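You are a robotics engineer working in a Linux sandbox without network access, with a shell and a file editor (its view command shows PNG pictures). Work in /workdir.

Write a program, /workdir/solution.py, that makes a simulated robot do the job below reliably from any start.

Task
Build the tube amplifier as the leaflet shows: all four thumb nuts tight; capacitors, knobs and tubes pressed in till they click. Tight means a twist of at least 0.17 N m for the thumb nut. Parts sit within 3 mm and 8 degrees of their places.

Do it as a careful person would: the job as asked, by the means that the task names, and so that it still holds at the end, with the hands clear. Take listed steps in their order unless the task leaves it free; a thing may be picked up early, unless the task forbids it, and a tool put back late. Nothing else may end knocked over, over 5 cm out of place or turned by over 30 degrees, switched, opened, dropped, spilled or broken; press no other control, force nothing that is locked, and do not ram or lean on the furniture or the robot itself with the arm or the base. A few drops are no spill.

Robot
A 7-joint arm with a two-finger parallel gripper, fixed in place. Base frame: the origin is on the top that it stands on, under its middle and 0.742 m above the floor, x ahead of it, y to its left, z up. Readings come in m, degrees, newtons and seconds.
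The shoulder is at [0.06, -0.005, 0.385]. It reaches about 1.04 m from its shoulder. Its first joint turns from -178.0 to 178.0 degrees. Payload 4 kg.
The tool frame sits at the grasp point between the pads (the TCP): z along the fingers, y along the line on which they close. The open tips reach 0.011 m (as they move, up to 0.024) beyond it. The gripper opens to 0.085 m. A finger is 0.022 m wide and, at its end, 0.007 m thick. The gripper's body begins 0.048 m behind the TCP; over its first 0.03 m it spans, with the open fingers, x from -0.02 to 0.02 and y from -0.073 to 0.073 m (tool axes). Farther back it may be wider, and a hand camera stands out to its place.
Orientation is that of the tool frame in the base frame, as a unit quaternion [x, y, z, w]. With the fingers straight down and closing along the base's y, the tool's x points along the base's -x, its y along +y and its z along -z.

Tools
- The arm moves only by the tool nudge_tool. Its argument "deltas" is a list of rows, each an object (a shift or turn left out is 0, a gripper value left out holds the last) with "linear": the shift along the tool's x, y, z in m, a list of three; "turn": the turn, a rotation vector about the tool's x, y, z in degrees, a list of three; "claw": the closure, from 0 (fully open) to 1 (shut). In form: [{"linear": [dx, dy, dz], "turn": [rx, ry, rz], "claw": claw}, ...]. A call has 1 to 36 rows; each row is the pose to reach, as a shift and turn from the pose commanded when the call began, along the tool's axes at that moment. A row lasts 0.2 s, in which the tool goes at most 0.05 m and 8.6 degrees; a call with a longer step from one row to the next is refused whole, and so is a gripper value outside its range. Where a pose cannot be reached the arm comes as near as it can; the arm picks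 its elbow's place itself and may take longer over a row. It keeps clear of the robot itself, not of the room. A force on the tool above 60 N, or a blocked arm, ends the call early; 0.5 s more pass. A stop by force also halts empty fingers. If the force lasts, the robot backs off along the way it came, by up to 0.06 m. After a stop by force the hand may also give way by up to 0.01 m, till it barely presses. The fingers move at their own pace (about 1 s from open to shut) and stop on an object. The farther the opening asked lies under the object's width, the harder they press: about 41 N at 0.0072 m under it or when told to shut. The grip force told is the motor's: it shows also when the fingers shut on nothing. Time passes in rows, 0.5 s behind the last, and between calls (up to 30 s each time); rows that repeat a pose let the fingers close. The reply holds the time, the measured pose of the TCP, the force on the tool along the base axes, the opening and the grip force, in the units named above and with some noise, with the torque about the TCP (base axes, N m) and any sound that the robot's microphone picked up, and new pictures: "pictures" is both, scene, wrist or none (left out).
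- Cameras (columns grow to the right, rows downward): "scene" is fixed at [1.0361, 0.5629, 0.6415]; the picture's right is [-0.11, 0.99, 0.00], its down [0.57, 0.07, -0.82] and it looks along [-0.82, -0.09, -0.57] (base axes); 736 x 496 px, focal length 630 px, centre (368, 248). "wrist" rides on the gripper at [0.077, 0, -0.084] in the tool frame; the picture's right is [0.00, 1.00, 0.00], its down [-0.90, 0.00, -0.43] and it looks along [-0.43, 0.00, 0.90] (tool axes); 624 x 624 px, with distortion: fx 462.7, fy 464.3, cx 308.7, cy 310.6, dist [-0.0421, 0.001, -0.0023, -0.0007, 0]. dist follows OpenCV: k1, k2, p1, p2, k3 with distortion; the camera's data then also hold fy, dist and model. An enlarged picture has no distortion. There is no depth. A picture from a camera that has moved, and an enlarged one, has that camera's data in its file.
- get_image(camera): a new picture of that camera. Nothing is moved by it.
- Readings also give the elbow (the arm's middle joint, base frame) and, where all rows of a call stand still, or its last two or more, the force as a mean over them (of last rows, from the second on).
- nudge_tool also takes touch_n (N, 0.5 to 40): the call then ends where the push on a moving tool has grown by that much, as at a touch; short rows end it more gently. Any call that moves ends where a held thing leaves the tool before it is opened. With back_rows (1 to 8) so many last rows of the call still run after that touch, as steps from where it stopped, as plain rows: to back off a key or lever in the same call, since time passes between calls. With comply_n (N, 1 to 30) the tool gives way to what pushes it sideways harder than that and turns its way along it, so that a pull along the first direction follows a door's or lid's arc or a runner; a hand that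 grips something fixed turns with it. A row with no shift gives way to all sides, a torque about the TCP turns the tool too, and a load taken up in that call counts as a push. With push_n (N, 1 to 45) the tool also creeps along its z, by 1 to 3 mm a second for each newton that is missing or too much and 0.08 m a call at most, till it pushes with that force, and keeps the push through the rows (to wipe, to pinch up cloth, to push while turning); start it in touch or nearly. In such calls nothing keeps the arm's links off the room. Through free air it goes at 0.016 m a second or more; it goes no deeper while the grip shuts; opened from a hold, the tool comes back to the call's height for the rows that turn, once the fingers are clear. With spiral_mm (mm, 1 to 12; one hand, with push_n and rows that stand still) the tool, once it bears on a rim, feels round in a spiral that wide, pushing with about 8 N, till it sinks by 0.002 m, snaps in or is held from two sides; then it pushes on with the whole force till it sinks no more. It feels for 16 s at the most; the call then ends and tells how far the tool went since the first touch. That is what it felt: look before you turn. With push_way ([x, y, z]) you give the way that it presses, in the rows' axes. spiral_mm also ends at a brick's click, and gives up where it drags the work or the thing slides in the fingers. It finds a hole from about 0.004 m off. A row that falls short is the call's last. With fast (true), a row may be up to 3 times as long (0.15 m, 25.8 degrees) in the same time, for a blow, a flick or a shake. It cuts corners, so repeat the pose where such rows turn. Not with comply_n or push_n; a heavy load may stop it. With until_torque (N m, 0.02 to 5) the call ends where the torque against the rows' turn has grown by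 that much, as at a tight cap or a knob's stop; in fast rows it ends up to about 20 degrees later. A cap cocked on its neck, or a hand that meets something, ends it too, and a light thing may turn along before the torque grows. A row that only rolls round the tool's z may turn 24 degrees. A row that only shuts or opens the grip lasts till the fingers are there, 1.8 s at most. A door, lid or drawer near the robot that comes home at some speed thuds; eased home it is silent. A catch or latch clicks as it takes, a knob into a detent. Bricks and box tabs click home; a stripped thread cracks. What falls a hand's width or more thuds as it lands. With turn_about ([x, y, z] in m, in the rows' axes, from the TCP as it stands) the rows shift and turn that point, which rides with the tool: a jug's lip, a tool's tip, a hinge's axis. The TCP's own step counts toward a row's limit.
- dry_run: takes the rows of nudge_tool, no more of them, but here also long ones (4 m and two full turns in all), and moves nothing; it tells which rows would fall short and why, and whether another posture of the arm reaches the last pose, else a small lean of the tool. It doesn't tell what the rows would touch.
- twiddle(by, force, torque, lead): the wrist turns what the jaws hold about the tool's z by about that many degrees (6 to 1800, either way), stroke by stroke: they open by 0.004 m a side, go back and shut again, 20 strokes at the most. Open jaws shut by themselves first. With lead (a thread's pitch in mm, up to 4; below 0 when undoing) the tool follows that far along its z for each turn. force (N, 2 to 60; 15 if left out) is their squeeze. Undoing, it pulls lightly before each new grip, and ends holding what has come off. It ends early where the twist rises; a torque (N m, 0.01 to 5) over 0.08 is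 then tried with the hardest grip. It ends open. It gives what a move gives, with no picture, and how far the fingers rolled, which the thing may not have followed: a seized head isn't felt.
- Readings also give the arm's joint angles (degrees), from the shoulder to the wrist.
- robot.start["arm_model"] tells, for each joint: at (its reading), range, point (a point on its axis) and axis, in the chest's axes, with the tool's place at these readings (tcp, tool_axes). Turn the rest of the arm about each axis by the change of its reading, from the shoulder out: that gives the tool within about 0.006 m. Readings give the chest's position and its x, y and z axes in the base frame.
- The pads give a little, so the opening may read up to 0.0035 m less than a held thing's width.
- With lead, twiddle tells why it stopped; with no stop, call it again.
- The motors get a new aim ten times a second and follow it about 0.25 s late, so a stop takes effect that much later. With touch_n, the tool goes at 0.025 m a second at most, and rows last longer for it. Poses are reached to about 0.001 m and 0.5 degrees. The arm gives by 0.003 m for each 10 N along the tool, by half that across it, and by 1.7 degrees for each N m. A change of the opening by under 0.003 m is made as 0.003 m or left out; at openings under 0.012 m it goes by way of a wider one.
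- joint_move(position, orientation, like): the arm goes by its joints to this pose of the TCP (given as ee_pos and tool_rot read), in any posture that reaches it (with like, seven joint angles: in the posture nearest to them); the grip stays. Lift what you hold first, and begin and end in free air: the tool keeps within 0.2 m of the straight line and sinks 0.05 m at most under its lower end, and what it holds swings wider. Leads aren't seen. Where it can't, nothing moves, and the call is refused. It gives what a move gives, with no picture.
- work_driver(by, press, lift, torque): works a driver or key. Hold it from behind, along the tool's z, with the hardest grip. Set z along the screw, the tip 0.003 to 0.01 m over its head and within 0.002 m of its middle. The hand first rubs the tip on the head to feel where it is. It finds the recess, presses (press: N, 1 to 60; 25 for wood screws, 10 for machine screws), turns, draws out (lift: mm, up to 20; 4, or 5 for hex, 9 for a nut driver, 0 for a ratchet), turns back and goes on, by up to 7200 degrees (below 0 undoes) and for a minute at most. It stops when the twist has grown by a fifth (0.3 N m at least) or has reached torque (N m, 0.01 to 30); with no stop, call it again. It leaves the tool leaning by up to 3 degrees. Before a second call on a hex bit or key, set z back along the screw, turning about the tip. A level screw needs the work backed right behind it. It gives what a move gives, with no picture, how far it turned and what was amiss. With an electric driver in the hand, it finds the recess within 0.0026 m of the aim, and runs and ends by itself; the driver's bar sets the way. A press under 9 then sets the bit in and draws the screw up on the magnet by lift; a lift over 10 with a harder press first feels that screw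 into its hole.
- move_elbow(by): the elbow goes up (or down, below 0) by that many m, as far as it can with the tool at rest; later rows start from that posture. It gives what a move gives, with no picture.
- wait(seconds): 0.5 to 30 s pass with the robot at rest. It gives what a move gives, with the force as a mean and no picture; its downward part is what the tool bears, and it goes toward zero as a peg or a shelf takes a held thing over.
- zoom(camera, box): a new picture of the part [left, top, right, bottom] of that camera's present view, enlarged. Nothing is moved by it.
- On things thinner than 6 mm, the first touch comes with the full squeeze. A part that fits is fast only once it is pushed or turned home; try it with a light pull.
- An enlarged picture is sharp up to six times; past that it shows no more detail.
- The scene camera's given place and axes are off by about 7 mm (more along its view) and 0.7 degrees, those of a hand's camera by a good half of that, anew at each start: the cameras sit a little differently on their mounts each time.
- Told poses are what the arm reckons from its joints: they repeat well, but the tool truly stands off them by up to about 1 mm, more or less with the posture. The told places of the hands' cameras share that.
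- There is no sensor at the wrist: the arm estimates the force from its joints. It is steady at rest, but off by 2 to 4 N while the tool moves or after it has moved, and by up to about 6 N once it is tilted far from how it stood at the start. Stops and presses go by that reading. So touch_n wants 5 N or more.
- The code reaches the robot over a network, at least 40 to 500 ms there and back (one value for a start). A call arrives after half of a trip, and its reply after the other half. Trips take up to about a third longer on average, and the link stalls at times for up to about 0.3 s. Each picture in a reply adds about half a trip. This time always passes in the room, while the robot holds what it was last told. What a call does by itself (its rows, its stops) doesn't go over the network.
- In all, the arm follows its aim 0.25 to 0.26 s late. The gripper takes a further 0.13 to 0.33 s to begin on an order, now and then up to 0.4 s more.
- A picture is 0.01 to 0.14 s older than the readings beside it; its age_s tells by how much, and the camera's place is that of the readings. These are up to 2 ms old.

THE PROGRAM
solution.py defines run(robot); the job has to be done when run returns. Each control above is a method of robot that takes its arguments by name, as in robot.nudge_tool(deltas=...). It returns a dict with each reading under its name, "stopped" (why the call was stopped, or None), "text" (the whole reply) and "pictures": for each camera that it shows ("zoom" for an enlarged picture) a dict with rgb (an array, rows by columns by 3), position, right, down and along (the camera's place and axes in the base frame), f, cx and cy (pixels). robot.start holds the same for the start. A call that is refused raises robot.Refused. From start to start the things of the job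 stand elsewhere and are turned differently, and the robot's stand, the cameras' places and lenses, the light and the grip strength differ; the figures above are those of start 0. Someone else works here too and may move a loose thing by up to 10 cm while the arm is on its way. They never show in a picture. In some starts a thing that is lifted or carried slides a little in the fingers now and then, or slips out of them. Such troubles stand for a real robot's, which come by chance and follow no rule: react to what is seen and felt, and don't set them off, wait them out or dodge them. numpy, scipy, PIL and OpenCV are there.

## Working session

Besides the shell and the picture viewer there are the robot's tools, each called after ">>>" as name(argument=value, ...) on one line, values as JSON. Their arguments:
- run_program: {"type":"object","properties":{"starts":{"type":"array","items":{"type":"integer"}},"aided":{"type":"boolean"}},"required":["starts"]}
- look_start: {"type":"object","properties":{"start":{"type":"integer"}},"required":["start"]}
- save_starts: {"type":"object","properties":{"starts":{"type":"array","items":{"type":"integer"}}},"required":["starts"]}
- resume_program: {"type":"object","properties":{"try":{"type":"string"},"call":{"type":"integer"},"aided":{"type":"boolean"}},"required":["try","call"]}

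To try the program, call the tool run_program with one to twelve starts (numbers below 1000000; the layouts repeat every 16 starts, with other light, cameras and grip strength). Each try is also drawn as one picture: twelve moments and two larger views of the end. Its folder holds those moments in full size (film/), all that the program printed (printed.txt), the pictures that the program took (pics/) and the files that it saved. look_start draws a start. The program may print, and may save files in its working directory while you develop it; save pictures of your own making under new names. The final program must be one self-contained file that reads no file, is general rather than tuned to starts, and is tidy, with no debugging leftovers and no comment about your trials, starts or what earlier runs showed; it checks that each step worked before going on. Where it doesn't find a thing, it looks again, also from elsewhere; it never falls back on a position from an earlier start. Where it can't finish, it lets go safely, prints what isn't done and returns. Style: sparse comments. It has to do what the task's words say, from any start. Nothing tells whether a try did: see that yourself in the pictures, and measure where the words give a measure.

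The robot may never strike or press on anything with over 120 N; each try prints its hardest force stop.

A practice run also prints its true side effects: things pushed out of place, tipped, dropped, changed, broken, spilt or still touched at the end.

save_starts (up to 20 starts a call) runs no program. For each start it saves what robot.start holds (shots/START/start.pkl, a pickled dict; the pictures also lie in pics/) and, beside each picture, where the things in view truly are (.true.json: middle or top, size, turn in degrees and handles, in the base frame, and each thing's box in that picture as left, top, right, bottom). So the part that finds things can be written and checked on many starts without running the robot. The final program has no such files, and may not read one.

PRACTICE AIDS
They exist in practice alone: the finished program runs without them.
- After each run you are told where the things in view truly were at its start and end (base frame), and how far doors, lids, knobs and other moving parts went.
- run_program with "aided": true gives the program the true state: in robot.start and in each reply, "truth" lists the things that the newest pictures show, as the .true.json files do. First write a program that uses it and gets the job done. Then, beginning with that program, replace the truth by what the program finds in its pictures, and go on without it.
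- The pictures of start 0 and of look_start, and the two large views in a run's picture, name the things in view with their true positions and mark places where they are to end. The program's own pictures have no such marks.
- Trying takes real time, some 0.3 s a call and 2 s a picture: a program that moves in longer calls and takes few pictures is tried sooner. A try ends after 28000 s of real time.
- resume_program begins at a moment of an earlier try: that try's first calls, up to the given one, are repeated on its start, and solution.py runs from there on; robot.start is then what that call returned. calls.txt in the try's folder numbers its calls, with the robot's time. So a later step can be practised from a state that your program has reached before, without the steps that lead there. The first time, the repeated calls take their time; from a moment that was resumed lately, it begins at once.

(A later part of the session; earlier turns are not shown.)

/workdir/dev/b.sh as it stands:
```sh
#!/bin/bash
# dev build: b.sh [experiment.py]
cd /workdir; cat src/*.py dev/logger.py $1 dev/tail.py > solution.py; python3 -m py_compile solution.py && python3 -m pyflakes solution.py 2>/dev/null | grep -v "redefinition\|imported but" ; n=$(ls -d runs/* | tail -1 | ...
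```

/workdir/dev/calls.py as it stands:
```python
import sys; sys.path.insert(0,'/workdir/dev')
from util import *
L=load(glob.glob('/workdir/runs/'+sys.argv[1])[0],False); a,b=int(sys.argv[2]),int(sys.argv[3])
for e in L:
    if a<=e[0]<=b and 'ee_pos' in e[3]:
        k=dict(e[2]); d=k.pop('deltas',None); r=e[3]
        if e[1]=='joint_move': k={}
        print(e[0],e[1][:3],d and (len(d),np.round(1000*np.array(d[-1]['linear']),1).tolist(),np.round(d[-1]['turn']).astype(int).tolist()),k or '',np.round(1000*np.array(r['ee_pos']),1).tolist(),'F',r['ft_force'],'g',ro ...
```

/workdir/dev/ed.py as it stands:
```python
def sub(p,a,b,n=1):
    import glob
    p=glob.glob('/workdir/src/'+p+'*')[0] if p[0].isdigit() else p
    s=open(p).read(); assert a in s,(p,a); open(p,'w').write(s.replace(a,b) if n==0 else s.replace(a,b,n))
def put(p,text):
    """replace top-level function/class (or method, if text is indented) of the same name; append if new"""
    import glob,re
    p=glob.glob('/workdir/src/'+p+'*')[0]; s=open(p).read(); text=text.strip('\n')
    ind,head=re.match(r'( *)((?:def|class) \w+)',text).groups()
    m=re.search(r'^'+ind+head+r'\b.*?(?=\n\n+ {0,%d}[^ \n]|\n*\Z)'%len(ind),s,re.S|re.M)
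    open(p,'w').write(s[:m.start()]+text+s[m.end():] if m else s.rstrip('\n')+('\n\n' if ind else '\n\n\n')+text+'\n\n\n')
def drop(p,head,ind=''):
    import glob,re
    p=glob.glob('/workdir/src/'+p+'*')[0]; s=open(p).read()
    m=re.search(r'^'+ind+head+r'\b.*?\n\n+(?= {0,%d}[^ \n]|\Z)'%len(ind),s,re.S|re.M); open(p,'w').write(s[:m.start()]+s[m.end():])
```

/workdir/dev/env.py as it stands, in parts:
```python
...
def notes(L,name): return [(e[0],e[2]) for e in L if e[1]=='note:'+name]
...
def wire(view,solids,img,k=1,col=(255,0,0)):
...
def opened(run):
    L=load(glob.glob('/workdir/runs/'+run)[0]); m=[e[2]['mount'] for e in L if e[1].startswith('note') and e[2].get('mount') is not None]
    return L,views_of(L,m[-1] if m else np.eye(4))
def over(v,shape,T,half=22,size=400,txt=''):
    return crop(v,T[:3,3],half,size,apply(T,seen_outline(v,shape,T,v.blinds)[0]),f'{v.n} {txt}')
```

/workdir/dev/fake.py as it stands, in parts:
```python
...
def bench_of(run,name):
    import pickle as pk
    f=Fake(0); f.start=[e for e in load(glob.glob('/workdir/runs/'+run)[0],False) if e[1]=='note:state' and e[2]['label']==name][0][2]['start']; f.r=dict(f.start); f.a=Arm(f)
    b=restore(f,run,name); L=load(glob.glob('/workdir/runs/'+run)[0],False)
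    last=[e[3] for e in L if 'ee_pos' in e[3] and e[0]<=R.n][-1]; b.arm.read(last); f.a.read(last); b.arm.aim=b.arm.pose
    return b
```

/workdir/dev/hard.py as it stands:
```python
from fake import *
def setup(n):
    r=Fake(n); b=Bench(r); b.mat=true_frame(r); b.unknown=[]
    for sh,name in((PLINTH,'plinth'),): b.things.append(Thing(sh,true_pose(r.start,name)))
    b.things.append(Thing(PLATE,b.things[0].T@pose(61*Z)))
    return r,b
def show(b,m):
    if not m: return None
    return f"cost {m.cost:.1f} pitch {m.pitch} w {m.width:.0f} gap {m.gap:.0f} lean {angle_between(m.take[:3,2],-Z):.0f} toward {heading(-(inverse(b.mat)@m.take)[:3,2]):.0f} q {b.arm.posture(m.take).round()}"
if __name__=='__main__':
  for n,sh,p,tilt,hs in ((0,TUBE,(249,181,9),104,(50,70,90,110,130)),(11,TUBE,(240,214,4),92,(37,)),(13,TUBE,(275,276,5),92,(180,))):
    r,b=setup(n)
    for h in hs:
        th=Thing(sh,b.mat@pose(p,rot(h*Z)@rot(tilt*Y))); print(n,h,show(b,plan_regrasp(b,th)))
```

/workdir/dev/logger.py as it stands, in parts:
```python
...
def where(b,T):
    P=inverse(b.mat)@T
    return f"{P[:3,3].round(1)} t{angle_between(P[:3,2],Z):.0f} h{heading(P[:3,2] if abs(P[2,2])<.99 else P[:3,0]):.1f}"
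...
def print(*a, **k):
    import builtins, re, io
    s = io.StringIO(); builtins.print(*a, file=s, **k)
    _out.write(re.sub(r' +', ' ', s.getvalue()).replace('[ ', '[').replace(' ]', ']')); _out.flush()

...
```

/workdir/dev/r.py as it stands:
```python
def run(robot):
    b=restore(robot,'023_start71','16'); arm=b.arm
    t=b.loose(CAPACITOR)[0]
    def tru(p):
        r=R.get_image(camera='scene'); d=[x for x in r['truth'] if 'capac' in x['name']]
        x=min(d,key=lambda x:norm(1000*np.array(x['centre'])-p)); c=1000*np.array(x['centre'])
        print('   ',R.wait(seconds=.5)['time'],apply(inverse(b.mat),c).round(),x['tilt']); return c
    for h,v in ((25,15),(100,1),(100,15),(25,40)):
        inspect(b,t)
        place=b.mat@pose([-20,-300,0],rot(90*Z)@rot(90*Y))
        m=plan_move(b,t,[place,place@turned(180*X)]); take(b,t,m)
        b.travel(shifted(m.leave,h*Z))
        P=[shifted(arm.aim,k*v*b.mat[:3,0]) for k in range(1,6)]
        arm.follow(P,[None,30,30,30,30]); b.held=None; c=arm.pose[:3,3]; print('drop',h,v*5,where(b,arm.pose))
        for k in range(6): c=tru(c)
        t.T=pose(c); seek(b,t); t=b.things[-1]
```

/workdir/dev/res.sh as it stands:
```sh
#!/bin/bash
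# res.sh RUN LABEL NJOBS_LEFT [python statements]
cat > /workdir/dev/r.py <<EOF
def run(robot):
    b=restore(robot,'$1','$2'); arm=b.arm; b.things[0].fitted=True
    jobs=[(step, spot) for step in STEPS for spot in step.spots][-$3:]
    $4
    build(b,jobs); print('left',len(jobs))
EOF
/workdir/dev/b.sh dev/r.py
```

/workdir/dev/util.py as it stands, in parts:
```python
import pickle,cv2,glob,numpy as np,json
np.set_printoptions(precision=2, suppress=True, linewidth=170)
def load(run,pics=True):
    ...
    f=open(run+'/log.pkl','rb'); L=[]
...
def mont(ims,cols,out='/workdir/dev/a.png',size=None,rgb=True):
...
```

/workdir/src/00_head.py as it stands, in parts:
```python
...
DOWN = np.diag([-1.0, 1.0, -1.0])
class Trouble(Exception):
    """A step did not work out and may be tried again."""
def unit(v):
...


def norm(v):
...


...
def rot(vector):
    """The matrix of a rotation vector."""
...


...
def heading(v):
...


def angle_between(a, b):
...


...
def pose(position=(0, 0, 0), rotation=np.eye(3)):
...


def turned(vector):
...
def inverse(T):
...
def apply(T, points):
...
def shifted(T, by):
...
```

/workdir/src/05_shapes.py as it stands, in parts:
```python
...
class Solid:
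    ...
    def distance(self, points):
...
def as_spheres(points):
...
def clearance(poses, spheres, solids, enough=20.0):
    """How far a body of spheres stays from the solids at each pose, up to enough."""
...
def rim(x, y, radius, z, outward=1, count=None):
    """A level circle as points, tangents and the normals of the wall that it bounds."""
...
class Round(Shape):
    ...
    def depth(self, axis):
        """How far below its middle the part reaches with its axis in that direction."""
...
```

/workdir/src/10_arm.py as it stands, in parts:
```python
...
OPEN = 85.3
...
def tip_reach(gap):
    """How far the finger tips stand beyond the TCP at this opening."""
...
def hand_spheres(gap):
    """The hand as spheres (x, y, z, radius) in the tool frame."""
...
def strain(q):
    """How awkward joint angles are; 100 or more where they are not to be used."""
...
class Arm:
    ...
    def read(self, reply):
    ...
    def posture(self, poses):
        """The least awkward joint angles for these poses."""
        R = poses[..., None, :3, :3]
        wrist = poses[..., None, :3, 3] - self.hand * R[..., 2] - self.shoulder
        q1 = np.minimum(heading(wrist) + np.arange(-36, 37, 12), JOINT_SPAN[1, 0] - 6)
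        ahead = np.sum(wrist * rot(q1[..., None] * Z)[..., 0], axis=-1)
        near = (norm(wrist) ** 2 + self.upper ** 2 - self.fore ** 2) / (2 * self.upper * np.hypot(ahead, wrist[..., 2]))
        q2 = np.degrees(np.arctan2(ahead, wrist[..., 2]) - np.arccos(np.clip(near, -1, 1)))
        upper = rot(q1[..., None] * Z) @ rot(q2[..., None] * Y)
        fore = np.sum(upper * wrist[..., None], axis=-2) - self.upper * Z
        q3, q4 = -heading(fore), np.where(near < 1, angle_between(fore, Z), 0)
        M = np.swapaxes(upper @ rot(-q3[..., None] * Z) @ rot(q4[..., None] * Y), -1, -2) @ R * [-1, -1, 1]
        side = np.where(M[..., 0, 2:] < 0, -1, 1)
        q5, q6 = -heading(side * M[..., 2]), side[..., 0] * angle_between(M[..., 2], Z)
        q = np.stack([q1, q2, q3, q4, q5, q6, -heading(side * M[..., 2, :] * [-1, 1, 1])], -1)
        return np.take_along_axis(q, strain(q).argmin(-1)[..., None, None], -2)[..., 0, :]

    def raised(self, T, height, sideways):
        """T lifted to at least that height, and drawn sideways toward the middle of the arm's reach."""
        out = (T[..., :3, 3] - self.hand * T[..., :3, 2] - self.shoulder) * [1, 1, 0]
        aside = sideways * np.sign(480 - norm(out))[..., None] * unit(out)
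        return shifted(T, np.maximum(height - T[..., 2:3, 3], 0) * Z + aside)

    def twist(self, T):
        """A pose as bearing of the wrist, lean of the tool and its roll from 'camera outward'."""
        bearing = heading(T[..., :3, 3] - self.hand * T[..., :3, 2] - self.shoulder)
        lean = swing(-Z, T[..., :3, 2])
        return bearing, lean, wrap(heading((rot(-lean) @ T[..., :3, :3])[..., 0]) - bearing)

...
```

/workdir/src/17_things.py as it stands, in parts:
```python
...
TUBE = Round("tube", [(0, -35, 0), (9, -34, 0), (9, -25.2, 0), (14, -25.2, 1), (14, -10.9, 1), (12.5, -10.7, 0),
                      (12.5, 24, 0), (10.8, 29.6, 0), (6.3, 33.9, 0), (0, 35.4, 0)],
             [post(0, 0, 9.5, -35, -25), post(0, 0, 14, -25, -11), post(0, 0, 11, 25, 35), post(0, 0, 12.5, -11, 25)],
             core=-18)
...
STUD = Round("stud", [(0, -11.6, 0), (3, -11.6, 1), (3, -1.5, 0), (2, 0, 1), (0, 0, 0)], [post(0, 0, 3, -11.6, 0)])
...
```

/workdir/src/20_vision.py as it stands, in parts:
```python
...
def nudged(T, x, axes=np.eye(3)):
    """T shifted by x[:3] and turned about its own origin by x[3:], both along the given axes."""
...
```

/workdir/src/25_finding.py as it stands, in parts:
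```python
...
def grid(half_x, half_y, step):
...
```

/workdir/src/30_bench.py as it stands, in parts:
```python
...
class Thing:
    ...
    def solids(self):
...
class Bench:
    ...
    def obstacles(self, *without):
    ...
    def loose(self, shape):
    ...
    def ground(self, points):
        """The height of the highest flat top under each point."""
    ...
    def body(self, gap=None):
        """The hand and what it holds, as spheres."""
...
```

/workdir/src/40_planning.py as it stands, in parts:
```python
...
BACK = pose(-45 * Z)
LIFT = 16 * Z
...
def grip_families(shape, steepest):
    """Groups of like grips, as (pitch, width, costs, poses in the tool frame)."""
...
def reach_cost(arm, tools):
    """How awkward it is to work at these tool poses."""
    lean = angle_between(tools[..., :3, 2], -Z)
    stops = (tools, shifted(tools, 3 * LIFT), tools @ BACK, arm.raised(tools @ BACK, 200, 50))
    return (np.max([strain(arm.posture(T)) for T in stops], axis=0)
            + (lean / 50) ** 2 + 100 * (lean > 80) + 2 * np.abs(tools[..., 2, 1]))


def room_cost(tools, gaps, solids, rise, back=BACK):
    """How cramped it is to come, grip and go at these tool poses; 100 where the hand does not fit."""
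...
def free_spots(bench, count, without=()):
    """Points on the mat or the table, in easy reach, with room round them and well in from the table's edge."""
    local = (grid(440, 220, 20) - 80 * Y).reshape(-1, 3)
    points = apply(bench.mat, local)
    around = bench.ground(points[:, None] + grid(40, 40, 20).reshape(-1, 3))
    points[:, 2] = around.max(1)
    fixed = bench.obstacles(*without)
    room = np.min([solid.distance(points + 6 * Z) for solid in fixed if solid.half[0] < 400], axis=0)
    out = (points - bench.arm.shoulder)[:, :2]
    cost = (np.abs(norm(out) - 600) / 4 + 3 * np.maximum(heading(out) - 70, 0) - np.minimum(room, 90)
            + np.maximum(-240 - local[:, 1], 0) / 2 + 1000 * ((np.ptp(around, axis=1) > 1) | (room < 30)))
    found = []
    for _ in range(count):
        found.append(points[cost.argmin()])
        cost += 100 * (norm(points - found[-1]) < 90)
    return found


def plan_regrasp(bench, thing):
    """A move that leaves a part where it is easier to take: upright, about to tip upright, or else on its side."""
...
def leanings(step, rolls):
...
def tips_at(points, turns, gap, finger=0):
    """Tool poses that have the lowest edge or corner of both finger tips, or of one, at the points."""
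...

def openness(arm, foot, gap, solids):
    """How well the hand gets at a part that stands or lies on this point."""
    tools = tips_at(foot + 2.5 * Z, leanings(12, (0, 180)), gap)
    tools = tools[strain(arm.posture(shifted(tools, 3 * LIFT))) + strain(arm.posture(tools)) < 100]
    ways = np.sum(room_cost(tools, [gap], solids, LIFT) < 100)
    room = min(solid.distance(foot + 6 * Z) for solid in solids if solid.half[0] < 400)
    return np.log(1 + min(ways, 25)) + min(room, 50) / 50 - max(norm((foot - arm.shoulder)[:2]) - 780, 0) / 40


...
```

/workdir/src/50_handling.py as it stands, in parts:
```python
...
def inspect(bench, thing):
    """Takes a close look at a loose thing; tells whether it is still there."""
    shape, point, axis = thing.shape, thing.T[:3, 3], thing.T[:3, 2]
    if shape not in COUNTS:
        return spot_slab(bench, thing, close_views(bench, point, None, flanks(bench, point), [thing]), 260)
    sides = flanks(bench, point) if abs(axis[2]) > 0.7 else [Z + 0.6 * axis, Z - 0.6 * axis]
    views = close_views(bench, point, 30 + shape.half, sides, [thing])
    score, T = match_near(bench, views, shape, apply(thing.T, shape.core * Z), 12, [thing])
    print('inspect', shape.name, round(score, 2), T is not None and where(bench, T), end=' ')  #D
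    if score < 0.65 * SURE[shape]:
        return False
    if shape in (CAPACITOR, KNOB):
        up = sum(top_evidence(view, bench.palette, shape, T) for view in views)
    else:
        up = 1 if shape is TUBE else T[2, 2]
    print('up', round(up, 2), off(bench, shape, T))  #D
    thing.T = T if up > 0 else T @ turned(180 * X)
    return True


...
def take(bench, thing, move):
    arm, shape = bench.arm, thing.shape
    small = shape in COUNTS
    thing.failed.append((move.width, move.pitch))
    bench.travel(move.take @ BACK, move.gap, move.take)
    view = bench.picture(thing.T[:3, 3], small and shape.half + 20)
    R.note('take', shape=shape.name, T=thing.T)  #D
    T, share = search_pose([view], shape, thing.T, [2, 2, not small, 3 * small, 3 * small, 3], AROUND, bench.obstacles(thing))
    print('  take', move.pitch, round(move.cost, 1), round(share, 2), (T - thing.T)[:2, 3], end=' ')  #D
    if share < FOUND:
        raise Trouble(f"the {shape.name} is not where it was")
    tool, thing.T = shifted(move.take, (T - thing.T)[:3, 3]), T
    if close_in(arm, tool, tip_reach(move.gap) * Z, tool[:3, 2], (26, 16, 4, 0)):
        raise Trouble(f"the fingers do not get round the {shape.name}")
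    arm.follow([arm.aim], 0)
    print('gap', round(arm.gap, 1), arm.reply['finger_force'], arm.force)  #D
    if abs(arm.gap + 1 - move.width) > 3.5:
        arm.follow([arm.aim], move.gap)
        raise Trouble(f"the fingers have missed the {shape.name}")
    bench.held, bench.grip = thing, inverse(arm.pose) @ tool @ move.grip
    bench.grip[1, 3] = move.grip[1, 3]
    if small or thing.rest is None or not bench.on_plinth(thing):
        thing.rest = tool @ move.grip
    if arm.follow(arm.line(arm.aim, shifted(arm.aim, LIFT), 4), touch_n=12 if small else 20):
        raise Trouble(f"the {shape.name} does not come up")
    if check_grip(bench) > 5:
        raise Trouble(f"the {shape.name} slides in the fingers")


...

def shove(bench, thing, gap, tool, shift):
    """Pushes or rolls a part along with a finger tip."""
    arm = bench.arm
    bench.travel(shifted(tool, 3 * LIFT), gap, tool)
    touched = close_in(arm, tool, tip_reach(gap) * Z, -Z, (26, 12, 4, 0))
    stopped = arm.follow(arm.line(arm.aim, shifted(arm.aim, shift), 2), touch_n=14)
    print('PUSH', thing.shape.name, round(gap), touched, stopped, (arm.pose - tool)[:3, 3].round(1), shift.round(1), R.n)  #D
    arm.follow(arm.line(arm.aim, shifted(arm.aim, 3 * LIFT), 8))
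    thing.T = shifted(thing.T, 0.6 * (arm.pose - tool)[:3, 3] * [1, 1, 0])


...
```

```bash
cd /workdir; cat > dev/t.py <<'EOF'
from fake import *
for run,lab in (('027_start89','noway63'),('027_start84','noway38')):
    L=load(glob.glob('runs/'+run)[0],False); b=bench_of(run,lab); k=notes(L,'noway')[0][1]
    print(where(b,k['beyond']),b.arm.posture(k['beyond']).round(),clearance(k['goal'][None],b.body(0),b.obstacles()))
EOF
python3 dev/t.py; for r in 80 93; do sed -n '/== tube (-55/,$p' runs/027_start$r/out.txt | grep -v "^==\|^STATE\|^plinth" | sed 's/ERR.*//; s/ lag \[[^]]*\]//; s/False None//' | cut -c1-120 | head -$((r==80?14:44)); echo; done
```

```text
[320. -240. 50.] t180 h8.7 [42. 91. 81. 0. -81. 89. 0.] [20.]
[400. -240. 50.] t180 h4.1 [-9. 92. -0. 0. -0. 88. 0.] [20.]
inspect tube 0.46 [249.9 182.8 7.] t107 h96.5 up 1 
 strokes 4 [(2, 85, -162), (2, 85, -142), (2, 0, -162), (2, 85, -122)]
 PUSH tube 85  [-12.1 -21. 0.1] [-12.5 -21.7 0.] 765
inspect tube 0.5 [236.7 185.1 8.4] t104 h82.7 up 1 
 strokes 3 [(-3, 85, -2), (-3, 0, -2), (1, 85, -2), (2, 85, -142)]
 PUSH tube 85  [27.4 30.2 10.7] [30.6 25.7 0.] 776
inspect tube 0.45 [257. 184.4 8.2] t104 h88.4 up 1 
 strokes 0 []
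TROUBLE 781 tube: the hand does not get at the tube
inspect tube 0.45 [257. 184.6 8.3] t104 h88.5 up 1 
 strokes 0 []
TROUBLE 791 tube: the hand does not get at the tube
inspect tube 0.43 [256.9 184.8 8.2] t104 h88.5 up 1 
 strokes 0 []

inspect tube 0.36 [277. 276.6 3.6] t93 h179.0 up 1 
 strokes 6 [(10, 85, -73), (11, 85, -93), (12, 85, -113), (20, 85, -73)]
 PUSH tube 85  [19.7 -34.3 -0.4] [20. -34.6 0.] 686
inspect tube 0.44 [275.6 260.5 3.8] t93 h-179.9 up 1 
 strokes 7 [(9, 85, -93), (9, 85, -113), (9, 85, -73), (14, 85, -73)]
 PUSH tube 85  [6.9 -39.3 -0.5] [6.9 -39.4 0.] 697
inspect tube 0.41 [270.9 251.3 4.] t92 h167.3 up 1 
 strokes 6 [(5, 85, -93), (5, 85, -113), (5, 85, -73), (12, 0, -113)]
 PUSH tube 85  [7.6 -39.2 -0.3] [6.9 -39.4 0.] 708
inspect tube 0.24 [273.8 228.4 14.5] t61 h177.9 STATE seek717 call 717
S? tube 0.42 0.41 [267.2 231.3 3.7] t92 h171.5
inspect tube 0.43 [267.2 231.3 3.4] t93 h171.2 up 1 
 strokes 6 [(4, 85, -113), (4, 85, -93), (4, 85, -173), (5, 85, -133)]
 PUSH tube 85  [-7.2 -39.6 0.4] [-6.9 -39.4 0.] 731
inspect tube 0.12 [274.3 210.5 26.5] t0 h-13.2 STATE seek740 call 740
S? tube 0.43 0.39 [255. 220.1 3.5] t93 h156.6
inspect tube 0.39 [255.2 220.7 2.8] t93 h155.8 up 1 
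 strokes 5 [(5, 85, -133), (5, 85, -93), (5, 85, -113), (7, 0, -93)]
 PUSH tube 85  [-7.3 -12.7 0.5] [-7.5 -13. 0.] 754
inspect tube 0.38 [244.1 215.5 3.3] t92 h143.9 up 1 
 strokes 6 [(4, 85, -93), (5, 85, -113), (5, 85, -133), (6, 0, -93)]
 PUSH tube 85  [5.4 -29.3 0.6] [5.2 -29.5 0.] 765
inspect tube 0.18 [250.6 192.4 26.6] t0 h-13.2 STATE seek774 call 774
S? tube 0.43 0.44 [241.4 213.3 3.2] t93 h111.2
inspect tube 0.43 [241.3 213.3 3.3] t93 h111.0 up 1 
 strokes 8 [(4, 85, -153), (5, 85, -33), (5, 85, -13), (6, 0, -153)]
 PUSH tube 85  [-14.7 -12.8 0.9] [-15.3 -12.9 0.] 788
inspect tube 0.45 [235.8 212.3 2.6] t93 h93.9 up 1 
 strokes 6 [(7, 0, -133), (14, 85, -133), (16, 85, -133), (22, 85, -113)]
 PUSH tube 0  [-6.6 -12.9 1.2] [-7.5 -13. 0.] 799
inspect tube 0.44 [227.7 203.7 3.7] t93 h95.6 up 1 
 strokes 1 [(6, 85, -13), (7, 0, -13), (10, 85, -13)]
 PUSH tube 85  [30.3 -0. 3.1] [30. 0. 0.] 810
TROUBLE 811 tube: there is no way to grip the tube
inspect tube 0.42 [242.2 204.8 4.3] t93 h92.2 up 1 
 strokes 3 [(0, 85, -13), (3, 85, -153), (4, 85, -13), (5, 0, -13)]
 PUSH tube 85  [35.5 -0.2 4.1] [35. 0. 0.] 827
inspect tube 0.38 [258.1 207.3 4.5] t93 h95.8 up 1 
 strokes 4 [(-1, 85, -133), (2, 85, -153), (2, 0, -133), (3, 0, -33)]
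 PUSH tube 85  [-7. -13.3 -0.1] [-7.5 -13. 0.] 838
inspect tube 0.42 [252.9 205.7 3.7] t92 h90.6 up 1 
 strokes 2 [(3, 85, -153), (4, 85, -13), (4, 0, -13), (5, 0, -153)]
 PUSH tube 85  [-14.3 -12.4 1.6] [-15.3 -12.9 0.] 849
inspect tube 0.44 [237.6 202.9 3.6] t93 h87.1 up 1 
```

```bash
cd /workdir; export OMP_NUM_THREADS=1; cat > dev/t.py <<'EOF'
from hard import *
import env
b=bench_of('027_start80','1'); th=b.loose(TUBE)[0]; print(where(b,th.T))
print(show(b,plan_regrasp(b,th)))
r0=Arm.raised; Arm.raised=lambda s,T,*a:T
print('no raised',show(b,plan_regrasp(b,th))); Arm.raised=r0
print([where(b,pose(p))[:-9]+str(norm((p-b.arm.shoulder)[:2]).round()) for p in free_spots(b,5,[th])])
L,V=opened('027_start93'); b=bench_of('027_start93','1b'); th=b.loose(TUBE)[0]
n=[n for n in V if V[n].focal[0]<450 and n<780][-2:]
mont([wire(V[k],b.obstacles()[4:12],V[k].rgb.copy()) for k in n],2)
EOF
python3 dev/t.py
```

```text
[249.7 180.3 7.] t107 h96.3
cost 9.9 pitch 120 w 25 gap 35 lean 30 toward -143 q [80. 84. -0. 30. 0. 35. -110.]
no raised cost 6.1 pitch 120 w 25 gap 35 lean 30 toward -143 q [80. 84. -0. 30. 0. 36. -110.]
['[140. -220. -9.] 596.0', '[240. -240. -9.] 690.0', '[40. -220. -9.] 499.0', '[220. -100. -0.] 707.0', '[220. -0. -0.] 748.0']Traceback (most recent call last):
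  File "/workdir/dev/t.py", line 8, in <module>
    L,V=opened('027_start93'); b=bench_of('027_start93','1b'); th=b.loose(TUBE)[0]
                                 ~~~~~~~~^^^^^^^^^^^^^^^^^^^^
  File "/workdir/dev/fake.py", line 23, in bench_of
    f=Fake(0); f.start=[e for e in load(glob.glob('/workdir/runs/'+run)[0],False) if e[1]=='note:state' and e[2]['label']==name][0][2]['start']; f.r=dict(f.start); f.a=Arm(f)
                       ~~~~~~~~~~~~~~~~~~~~~~~~~~~~~~~~~~~~~~~~~~~~~~~~~~~~~~~~~~~~~~~~~~~~~~~~~~~~~~~~~~~~~~~~~~~~~~~~~~~~~~~~~^^^
IndexError: list index out of range
```

View /workdir/dev/a.png

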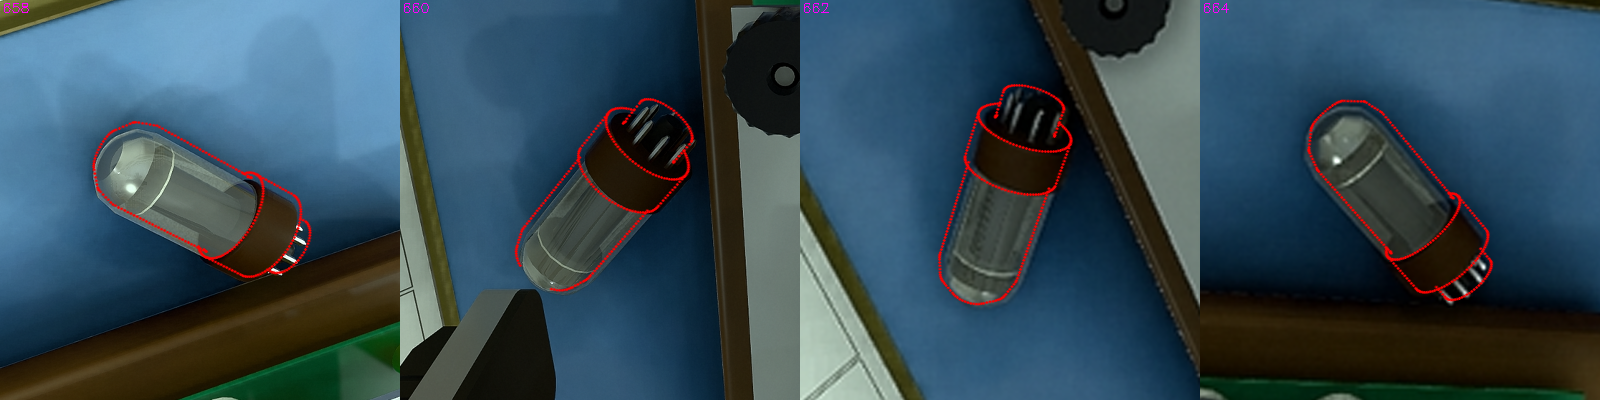

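```bash
cd /workdir; export OMP_NUM_THREADS=1; cat > dev/e.py <<'EOF'
exec(open('dev/ed.py').read())
sub('40','arm.raised(tools @ BACK, 200, 50)','arm.raised(tools @ BACK, 150, 60)')
sub('40','(np.ptp(around, axis=1) > 1) | (room < 30))','(np.ptp(around, axis=1) > 1) | (room < 30) | (norm(out) > 690))')
EOF
python3 dev/e.py; cat > dev/t.py <<'EOF'
from hard import *
L,V=opened('027_start93'); b=bench_of('027_start93','1a'); th=b.loose(TUBE)[0]
n=[n for n in V if V[n].focal[0]<450 and n<780][-2:]
mont([wire(V[k],b.obstacles()[4:12],V[k].rgb.copy()) for k in n],2)
S=b.obstacles(th)
for p,h in (((258,207,4),96),((244,215,4),144),((267,231,4),171)):
  for skew in (0,-20,-35,-50,20,35,50):
    T=b.mat@pose(p,rot((h+skew)*Z)@rot(92*Y))@turned(np.arange(0,360,10)[:,None]*Z); tools=[]
    for pitch,w,c,held in grip_families(TUBE,179-abs(skew)): tools.append((T@inverse(held)[:,None]).reshape(-1,4,4))
    tools=np.concatenate(tools); tools=tools[(tools[:,2,2]<-.17)&(np.abs(tools[:,2,1])<.7)]; tools=tools[reach_cost(b.arm,tools)<100]; gaps=(min(35+abs(skew),85),25); n0=len(tools)
    if n0: tools=tools[room_cost(tools,gaps,[S[4]],LIFT)<100]
    if len(tools): print(p,h,skew,n0,len(tools),{i:n for i,s in enumerate(S) if (n:=int(np.sum(room_cost(tools,gaps,[s],LIFT)>=100)))>len(tools)/4},np.sum(room_cost(tools,gaps,S,LIFT)<100))
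print([(i,t.shape.name[-5:]) for t in b.things for i,s in enumerate(S) if t is not th and np.allclose(s.T,t.solids[0].T)])
EOF
python3 dev/t.py
```

```text
(258, 207, 4) 96 -20 1374 91 {6: 91, 10: 24} 0
(258, 207, 4) 96 -35 1140 160 {6: 160} 0
(258, 207, 4) 96 -50 31 5 {6: 5} 0
(244, 215, 4) 144 -50 746 10 {6: 10, 7: 10} 0
(244, 215, 4) 144 20 3224 6 {6: 6, 7: 2} 0
(244, 215, 4) 144 35 5601 348 {6: 348, 9: 172} 0
(244, 215, 4) 144 50 7831 620 {6: 620} 0
(267, 231, 4) 171 20 5986 366 {6: 366, 9: 183} 0
(267, 231, 4) 171 35 7887 528 {6: 528} 0
(267, 231, 4) 171 50 8051 530 {6: 530, 10: 172} 0
[(15, 'linth'), (20, 'board'), (32, 'plate'), (34, 'citor'), (35, 'citor'), (36, 'b nut'), (37, 'b nut'), (38, 'b nut'), (39, 'b nut'), (40, 'knob'), (41, 'knob'), (42, 'knob'), (43, 'tube'), (47, 'pacer'), (48, 'pacer'), (49, 'pacer'), (50, 'pacer')]
```

View /workdir/dev/a.png

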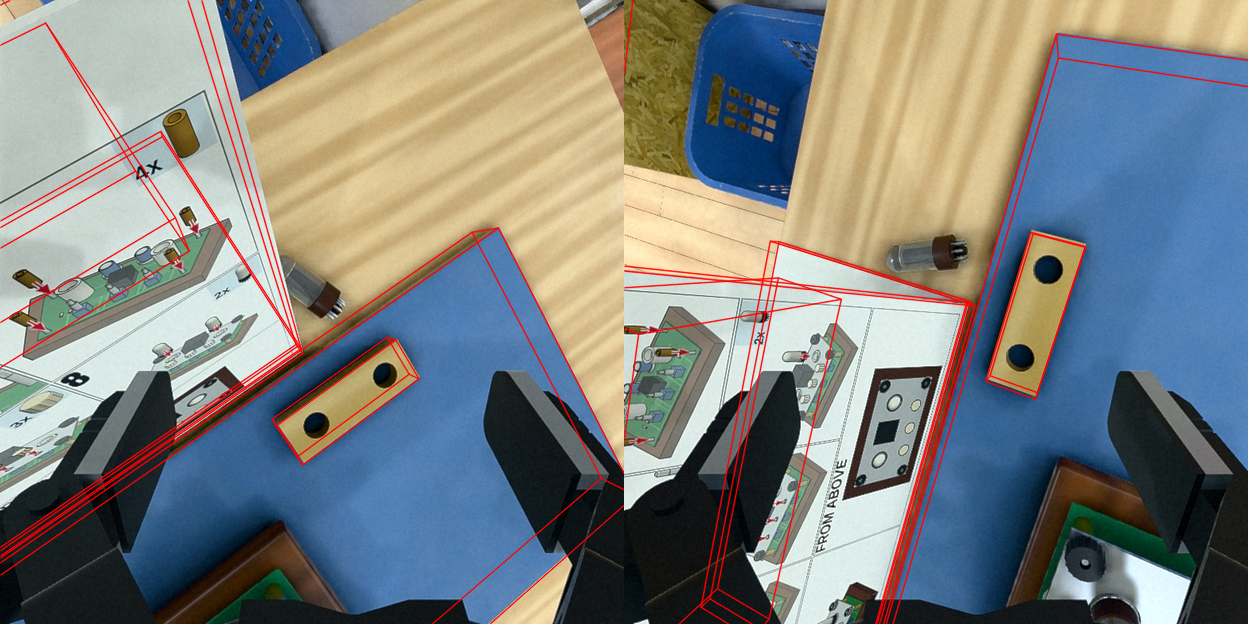

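```bash
cd /workdir; export OMP_NUM_THREADS=1; cat > dev/e.py <<'EOF'
exec(open('dev/ed.py').read())
s=open('src/40_planning.py').read(); s=s[:s.index('def openness')]
s+='''def pockets(arm, thing, solids):
    """Places round a part where the hand could grip it: their points, closing lines and the skew that they allow."""
    shape, axis = thing.shape, thing.T[:3, 2]
    points = thing.T[:3, 3] + (5 - shape.depth(axis)) * Z + grid(90, 90, 15).reshape(-1, 3)
    points = points[clearance(pose(points), as_spheres(rim(0, 0, shape.radius, 0)[0]), solids) > 0]
    turns, found = leanings(12, (0, 180)), []
    for skew in (0, 35)[:1 + (abs(axis[2]) < 0.5)]:
        gap = 2 * shape.radius + 10 + skew
        tools = tips_at(points[:, None] - 2 * Z, turns, gap)
        tools = tools[norm(tools[:, :3, 3] - arm.hand * tools[:, :3, 2] - arm.shoulder) < arm.upper + arm.fore]
        tools = tools[room_cost(tools, [gap], solids, LIFT) < 100]
        tools = tools[reach_cost(arm, tools) < 100]
        found.append((tools[:, :3, 3] + tip_reach(gap) * tools[:, :3, 2], tools[:, :3, 1], np.full(len(tools), skew)))
    return [np.concatenate(column) for column in zip(*found)]


def remoteness(T, points, lines, skews):
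    """How far a part at T has to be shifted and turned to get into the nearest few of these pockets."""
    turn = np.maximum(np.abs(90 - angle_between(lines, T[:3, 2])) - skews, 0)
    return np.sort(np.r_[norm((points - T[:3, 3])[:, :2]) + 0.8 * turn, np.full(40, 200)])[:40].mean()


def pushed(T, along, shift):
    """About where a part gets to if the point that far along its axis is pushed by the shift."""
    axis = T[:3, 2] * [1, 1, 0]
    spin = np.cross(axis, shift) * along / (400 + along ** 2)
    return nudged(T, np.r_[shift - np.cross(spin, along * axis), np.degrees(spin)])


def strokes(arm, thing, pushes, gap, finger, solids):
    """For each push the best way to make it with a finger tip: its cost and the tool's first pose."""
    shape, centre, axis = thing.shape, thing.T[:3, 3], thing.T[:3, 2]
    below, above, hand = shape.depth(axis), shape.depth(-axis), hand_spheres(gap)
    turns = leanings(4, range(0, 360, 45))
    tools = tips_at(centre + above * Z, turns, gap, finger)
    rough = (strain(arm.posture(shifted(tools, 15 * unit(arm.shoulder - centre)))) + turns[:, 2, 2]
             - clearance(tools, hand, solids, 25))
    turns = turns[np.argsort(rough + np.random.default_rng(len(thing.failed)).uniform(0, 6, len(rough)))[:200]]
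    for along, shift in pushes:
        way = unit(shift)
        rolls = abs(axis[2]) < 0.4 and abs(axis @ way) < 0.2
        points = [centre + along * axis * [1, 1, 0] - back * way + height * Z
                  for back in range(3, int(shape.half) + 25, 4) for height in (2.5 - below, 0, above - 5, above - 2)]
        tools = tips_at(np.array(points)[:, None], turns, gap, finger)
        before, after = (clearance(shifted(tools, ahead * way), hand[hand[:, 2] > hand[:, 2].max() - 16], thing.solids)
                         for ahead in (0, 5))
        square = (before - after) / 5
        fits = (before > -2.5) & (after < 0) & ((before > 2) & (square > 0.6) | rolls & (square > -0.1))
        cost = np.where(fits, 6 * (1 - square) + (before < 2), 100.0)
        for stop in (tools, shifted(tools, shift), shifted(tools, shift / 2)):
            cost[cost < 100] += reach_cost(arm, stop[cost < 100])
            cost[cost < 100] += room_cost(stop[cost < 100], [gap], solids, 3 * LIFT, np.eye(4))
        yield cost.min(), tools[cost.argmin()]


def plan_shove(bench, thing):
    """A push that gets a part nearer to where it can be gripped: opening, tool pose, point pushed and shift."""
    arm, shape, solids = bench.arm, thing.shape, bench.obstacles(thing)
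    goals, gains = pockets(arm, thing, solids), []
    for along, side in itertools.product((-22, -10, 0, 10, 22) if shape is TUBE else [0], range(0, 360, 15)):
        path = np.linspace(0, 40 * rot((heading(thing.T[:3, 2]) + side) * Z) @ X, 9)
        poses = np.array([pushed(thing.T, along, 0.75 * shift) for shift in path])
        room = clearance(shifted(poses, 3 * Z), as_spheres(shape.skin), solids)
        far = [remoteness(T, *goals) for T in poses[:np.cumprod(room > min(room[0], 1) - 0.5).sum()]]
        if far[0] - min(far) > 1.5:
            gains.append((far[0] - min(far), (along, path[max(np.argmin(far), 3)])))
    pushes = [push for _, push in gains]
    found = [(cost - gain, gap, tool, *push) for gap, finger in ((0, 0), (OPEN, 1), (OPEN, -1))
             for (gain, push), (cost, tool) in zip(gains, strokes(arm, thing, pushes, gap, finger, solids)) if cost < 100]
    print('   strokes', len(goals[0]), round(remoteness(thing.T, *goals)), len(pushes), [(round(c), round(g), a, round(norm(s)), round(heading(s) - heading(bench.mat[:3, 0]))) for c, g, t, a, s in sorted(found, key=lambda one: one[0])[:3]])  #D
    if not found:
        raise Trouble(f"the hand does not get at the {shape.name}")
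    return min(found, key=lambda one: one[0])[1:]


'''
open('src/40_planning.py','w').write(s)
sub('50','def shove(bench, thing, gap, tool, shift):','def shove(bench, thing, gap, tool, along, shift):')
sub('50','thing.T = shifted(thing.T, 0.6 * (arm.pose - tool)[:3, 3] * [1, 1, 0])','thing.T = pushed(thing.T, along, 0.6 * (arm.pose - tool)[:3, 3] * [1, 1, 0])')
sub('50','''apply(thing.T, shape.core * Z), 12, [thing])''','''apply(thing.T, shape.core * Z), 10 + shape.half / 2, [thing])''')
EOF
python3 dev/e.py; cat > dev/push.py <<'EOF'
# offline rollout of pushes: push.py RUN LABEL x y z tilt heading ...
from hard import *
import env,time
env.print=print
b=bench_of(sys.argv[1],sys.argv[2]); th=b.loose(TUBE)[0]
for a in np.array(sys.argv[3:],float).reshape(-1,5):
  th.T=b.mat@pose(a[:3],rot(a[4]*Z)@rot(a[3]*Y)); th.failed=[]
  for k in range(9):
    t0=time.time(); m=plan_regrasp(b,th); print(where(b,th.T),show(b,m) or '',end='\n' if m else '')
    if m: break
    th.failed.append(None)
    try: gap,tool,along,shift=plan_shove(b,th); th.T=pushed(th.T,along,.6*shift)
    except Trouble: pass
    sys.stdout.flush()
EOF
(timeout 500 python3 dev/push.py 027_start80 1 249.9 182.8 7 107 96.5 257 184.4 8.2 104 88.4 > dev/o1.txt 2>&1 &); time timeout 500 python3 dev/push.py 027_start93 1 277 276.6 3.6 93 179 258 207 4 93 96; cat dev/o1.txt
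```

```text
[277. 276.6 3.6] t93 h179.0  strokes 36 133 56 [(5, 85, -22, 35, 89), (5, 85, -22, 35, 104), (17, 85, -10, 40, -91)]
[277.2 286.1 3.6] t93 h-151.1  strokes 35 120 38 [(11, 85, -22, 15, 104), (12, 85, -22, 15, 119), (16, 85, -22, 15, 134)]
[277.3 290.7 3.6] t93 h-138.7  strokes 28 133 43 []
[277.3 290.7 3.6] t93 h-138.7  strokes 28 133 43 []
[277.3 290.7 3.6] t93 h-138.7  strokes 28 133 43 []
[277.3 290.7 3.6] t93 h-138.7  strokes 28 133 43 []
[277.3 290.7 3.6] t93 h-138.7  strokes 28 133 43 []
[277.3 290.7 3.6] t93 h-138.7  strokes 28 133 43 []
[277.3 290.7 3.6] t93 h-138.7  strokes 28 133 43 []
[249.9 182.8 7.] t107 h96.5 cost 6.1 pitch 120 w 25 gap 35 lean 30 toward -143 q [80. 85. 0. 29. 1. 36. -110.]
[257. 184.4 8.2] t104 h88.4 cost 7.2 pitch 135 w 25 gap 35 lean 35 toward -116 q [74. 90. 0. 20. -27. 43. -97.]
real	8m20.014s
user	7m57.290s
sys	0m20.398s
```

```bash
cd /workdir; export OMP_NUM_THREADS=1; cat > dev/t.py <<'EOF'
from hard import *
import time
b=bench_of('027_start93','1'); th=b.loose(TUBE)[0]; arm=b.arm; S=[s for s in b.obstacles(th) if s.distance(th.T[:3,3])<420]
P=np.array(list(itertools.product(range(0,360,6),(30,38,46,54,60,66,72,78),(-30,-15,0,15,30,150,165,180,195,210))),float).T[...,None]
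turns=rot(P[0]*Z)@rot(P[1]*Y)@DOWN@rot(P[2]*Z); t0=time.time()
for y in (270,245,220,200,180):
  o=[]
  for x in (245,270,295,320,345):
    s=''
    for gap in (35,70):
        tools=tips_at(apply(b.mat,[x,y,-7]),turns,gap)
        tools=tools[norm(tools[:,:3,3]-arm.hand*tools[:,:3,2]-arm.shoulder)<arm.upper+arm.fore]
        if len(tools): tools=tools[room_cost(tools,[gap],S,LIFT)<100]
        if len(tools): tools=tools[reach_cost(arm,tools)<100]
        h=(heading(tools[:,:3,1])-heading(b.mat[:3,0])+90+45)%180-45
        s+=f'{len(h)}:{h.min():.0f}..{h.max():.0f} ' if len(h) else '- '
    o.append(s)
  print(y,'|'.join(o))
print(time.time()-t0)
EOF
python3 dev/t.py
```

```text
270 - - |- - |- - |- - |- - 
245 - - |- - |1:78..78 3:66..72 |5:53..69 4:54..63 |3:40..57 1:48..48 
220 - - |4:84..90 7:75..84 |8:52..78 13:57..75 |20:25..72 12:42..69 |13:22..60 11:31..60 
200 9:87..99 6:87..93 |25:69..90 20:63..87 |51:16..84 32:45..81 |40:19..78 42:25..72 |23:10..69 24:22..63 
180 43:60..99 25:60..93 |60:49..93 34:45..90 |80:4..84 41:27..78 |55:7..78 58:13..72 |36:4..72 34:10..66 
1.7574436664581299
```

```bash
cd /workdir; export OMP_NUM_THREADS=1; cat > dev/e.py <<'EOF'
exec(open('dev/ed.py').read())
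sub('10','''    def raised(self''','''    def wrist(self, T):
        """Where the wrist is, from the shoulder."""
        return T[..., :3, 3] - self.hand * T[..., :3, 2] - self.shoulder

    def within_reach(self, poses):
        return poses[norm(self.wrist(poses)) < self.upper + self.fore - 2]

    def raised(self''')
sub('10','out = (T[..., :3, 3] - self.hand * T[..., :3, 2] - self.shoulder) * [1, 1, 0]','out = self.wrist(T) * [1, 1, 0]')
sub('10','bearing = heading(T[..., :3, 3] - self.hand * T[..., :3, 2] - self.shoulder)','bearing = heading(self.wrist(T))')
sub('10','''        R = poses[..., None, :3, :3]
        wrist = poses[..., None, :3, 3] - self.hand * R[..., 2] - self.shoulder
''','''        R, wrist = poses[..., None, :3, :3], self.wrist(poses)[..., None, :]
''')
sub('40','grid(90, 90, 15)','grid(120, 120, 15)')
sub('40','leanings(12, (0, 180)), []','leanings(12, (-20, 0, 20, 180)), []')
sub('40','''        tools = tips_at(points[:, None] - 2 * Z, turns, gap)
        tools = tools[norm(tools[:, :3, 3] - arm.hand * tools[:, :3, 2] - arm.shoulder) < arm.upper + arm.fore]
''','''        tools = arm.within_reach(tips_at(points[:, None] - 2 * Z, turns, gap))
        tools = np.random.default_rng(0).permutation(tools)[:30000]
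''')
sub('40','np.r_[norm((points - T[:3, 3])[:, :2]) + 0.8 * turn, np.full(40, 200)])[:40].mean()','np.r_[np.hypot(norm((points - T[:3, 3])[:, :2]), 0.8 * turn), np.full(60, 200)])[:60].mean()')
put('40','''
def strokes(arm, thing, pushes, gap, finger, solids):
    """For each push the best way to make it with a finger tip: its cost and the tool's first pose."""
    shape, centre, axis = thing.shape, thing.T[:3, 3], thing.T[:3, 2]
    below, above, hand = shape.depth(axis), shape.depth(-axis), hand_spheres(gap)
    tip = hand[(hand[:, 2] > tip_reach(gap) - 16) & (finger * hand[:, 1] >= 0)]
    turns = leanings(4, range(0, 360, 45))
    tools = tips_at(centre + above * Z, turns, gap, finger)
    rough = (strain(arm.posture(shifted(tools, 15 * unit(arm.shoulder - centre)))) + turns[:, 2, 2]
             - clearance(tools, hand, solids, 12))
    turns = turns[np.argsort(rough + np.random.default_rng(len(thing.failed)).uniform(0, 3, len(rough)))[:150]]
    for along, shift in pushes:
        way = unit(shift)
        rolls = abs(axis[2]) < 0.4 and abs(axis @ way) < 0.3
        points = [centre + along * axis * [1, 1, 0] - back * way + height * Z
                  for back in range(3, int(shape.depth(np.array([1, 0, abs(axis @ way)]))) + 15, 4)
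                  for height in (2.5 - below, 0, above - 5, above - 2)]
        tools = arm.within_reach(tips_at(np.array(points)[:, None], turns, gap, finger))
        before, after = (clearance(shifted(tools, ahead * way), tip, thing.solids) for ahead in (0, 5))
        square = (before - after) / 5
        fits = (before > -2.5) & (after < 0) & ((before > 2) & (square > 0.6) | rolls & (square > -0.1))
        cost = np.where(fits, 10 * (1 - square) + (before < 2), 100.0)
        for stop in (tools, shifted(tools, shift), shifted(tools, shift / 2)):
            cost[cost < 100] += room_cost(stop[cost < 100], [gap], solids, 3 * LIFT, np.eye(4))
            cost[cost < 100] += reach_cost(arm, stop[cost < 100])
        yield min(zip(cost, tools), key=lambda one: one[0], default=(100, None))
''')
sub('40','''    arm, shape, solids = bench.arm, thing.shape, bench.obstacles(thing)
    goals, gains''','''    arm, shape = bench.arm, thing.shape
    solids = [solid for solid in bench.obstacles(thing) if solid.distance(thing.T[:3, 3]) < 400]
    goals, gains''')
EOF
python3 dev/e.py; sed -i 's/range(9)/range(7)/; s/    sys.stdout.flush()/    print(f"{time.time()-t0:.0f}s",end=" "); sys.stdout.flush()/' dev/push.py; (timeout 280 python3 dev/push.py 027_start93 1 258 207 4 93 96 244 215 3.5 92 144 > dev/o1.txt 2>&1 &); timeout 280 python3 dev/push.py 027_start93 1 277 276.6 3.6 93 179; cat dev/o1.txt
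```

```text
[277. 276.6 3.6] t93 h179.0  strokes 39 134 50 [(11, 85, -22, 40, -76), (12, 85, -22, 40, -61), (13, 85, -10, 40, -76)]
31s [283. 266. 3.6] t93 h146.0  strokes 48 117 66 [(-5, 85, -10, 40, -94), (-4, 85, -22, 40, -109), (-3, 85, -22, 40, -79)]
37s [283.7 245.5 3.6] t93 h122.2  strokes 40 121 59 [(-7, 85, -22, 40, -118), (-6, 85, -22, 40, -133), (-4, 85, -10, 40, -118)]
37s [282.1 230.3 3.6] t93 h92.6  strokes 47 91 46 [(0, 85, -22, 35, -147), (2, 0, -22, 40, -132), (2, 85, -22, 40, -132)]
30s [274.3 219.4 3.6] t93 h66.7  strokes 45 86 33 [(0, 85, 0, 40, -38), (2, 0, 0, 40, -38), (2, 0, 0, 40, -23)]
26s [293.1 204.5 3.6] t93 h66.7 cost 10.0 pitch 135 w 25 gap 35 lean 43 toward -124 q [44. 89. 0. 28. -38. 29. -111.]
[258. 207. 4.] t93 h96.0  strokes 179 45 41 [(-5, 0, 10, 40, -9), (-3, 0, 10, 40, 6), (-1, 0, 0, 40, -9)]
36s [277.1 202.8 4.] t93 h69.5  strokes 179 25 16 [(2, 85, 0, 30, -21), (2, 85, 0, 20, -36), (3, 0, 0, 30, -21)]
21s [294. 196.5 4.] t93 h69.5 cost 9.0 pitch 135 w 25 gap 35 lean 43 toward -121 q [42. 89. 0. 27. -40. 32. -106.]
[244. 215. 3.5] t92 h144.0  strokes 46 121 65 [(-10, 0, -22, 40, 24), (-8, 85, -22, 40, 39), (-7, 0, -22, 40, 39)]
50s [259.2 215.6 3.5] t92 h173.6  strokes 45 109 52 [(-9, 85, -22, 40, 54), (-8, 0, -22, 40, 39), (-7, 85, -22, 40, 39)]
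42s 
```

```bash
cd /workdir; export OMP_NUM_THREADS=1; pkill -f push.py; cat > dev/e.py <<'EOF'
exec(open('dev/ed.py').read())
sub('40','def pockets(arm, thing, solids):','def pockets(bench, thing, solids):')
sub('40','''    shape, axis = thing.shape, thing.T[:3, 2]
    points = thing.T[:3, 3] + (5 - shape.depth(axis)) * Z + grid(120, 120, 15).reshape(-1, 3)
''','''    arm, shape, centre, axis = bench.arm, thing.shape, thing.T[:3, 3], thing.T[:3, 2]
    points = np.r_[centre[:2], bench.ground(centre) + 4] + grid(120, 120, 15).reshape(-1, 3)
''')
sub('40','pockets(arm, thing, solids), []','pockets(bench, thing, solids), []')
EOF
python3 dev/e.py; grep -B6 -A7 "TROUBLE 339" runs/027_start79/out.txt | cut -c1-150; grep -B2 -A7 "TROUBLE 305" runs/027_start74/out.txt | cut -c1-150; python3 dev/calls.py 027_start74 302 305 200; grep "STATE 1 " runs/027_start93/out.txt;  dev/res.sh 027_start93 1 1
```

```text
studs 0.95 [0.53 -0.75 -0.] ERR[0.1 -0.7 -0.9] 0.4
inspect cover plate 0.97 [270.4 5. -0.] t0 h0.0
 take -10 1.2 1.0 [0.25 0.43]  lag [0.3 -0.1 0.3] gap 46.0 34.2 [-2.1 -0.6 2.7]
 grip 1.0 [-0.4 -0. 0.2] [-0.1 0.1 0.1] ERR[0.4 0.6 -0.] 0.4
 grip 1.0 [-0. 0. 0.1] [0. 0. -0.] ERR[0.2 0.5 0.2] 0.4
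 mark 0.0 [0. 0.] 25.0 0.34
TROUBLE 339 cover plate: the stud is not where it was
== cover plate (0, 0) t 667.2
STATE 10a call 345
inspect cover plate 0.99 [271.3 4.4 -0.] t0 h-0.1
plinth 0.79 [-9.5 -50.6 31.] t0 h2.1 [0.67 -0.34 0.]
studs 0.96 [-0.37 0.2 -0.] ERR[-0.2 -0.5 -0.9] 0.4
inspect cover plate 0.91 [271.4 4.5 -0.] t0 h-0.0
 take -20 2.3 1.0 [0.49 0.05]  lag [-0.2 0. -0.2] gap 46.0 34.2 [-0.9 0.7 -1.7]
STATE 11 call 296
inspect spacer 0.54 [-291.1 -174.1 -2.4] t90 h-90.3 up 0.01 ERR[-0.1 -1.1 0.4]
 take -45 11.1 0.93 [-0.38 0.9] TROUBLE 305 spacer: the fingers do not get round the spacer
== spacer (-88, -46) t 578.3
STATE 11a call 307
plinth 0.8 [1.1 -8.7 31.] t0 h0.1 [0.29 1.3 0.]
inspect spacer 0.52 [-290.9 -174. -2.5] t89 h-90.6 up 0.01 ERR[-0. -0.9 0.3]
 take -60 7.0 0.96 [-0.11 -0.08]  lag [0.3 0.4 -0.4] gap 12.0 28.1 [-2. -0.5 1.6]
 grip 1.0 [-0.1 -0.2 0.] [-0.3 0.6 -0.5] ERR[-0.5 -1.3 0.2]
 grip 1.0 [-0.1 0. 0.1] [0. -0. 0.] ERR[0.5 -1.3 0.3]
303 nud (4, [0.7, 0.1, 18.3], [0, 0, 0]) {'touch_n': 9} [50.3, 262.2, 34.2] F [-2.8, 0.3, 2.6] g 22.8  
304 nud (2, [-0.7, 0.2, 9.5], [0, 0, 0]) {'touch_n': 9} [53.6, 257.0, 28.5] F [-3.0, 0.1, 1.1] g 22.8  
305 nud (7, [-0.6, 0.1, 12.6], [0, 0, 0]) {'touch_n': 9} [56.4, 253.1, 25.1] F [-2.1, -1.1, 1.1] g 22.8 stopped in row 7: the force on the tool changed by as much as was asked; the commanded pose now lies on the row's line, as far along as the tool got 
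STATE 1 call 676
```

```bash
cd /workdir; cat > dev/t.py <<'EOF'
from env import *
ims=[]
for run in ('027_start79','027_start76'):
    L,V=opened(run); g=notes(L,'grip')
    for n,k in notes(L,'mark'):
        if [s for m,s in g if m<n][-1]['shape'] in ('cover plate','circuit board'): ims.append(over(V[n],STUD,k['T'],22,250))
mont(ims,5)
EOF
python3 dev/t.py
```

```text
(no output)
```

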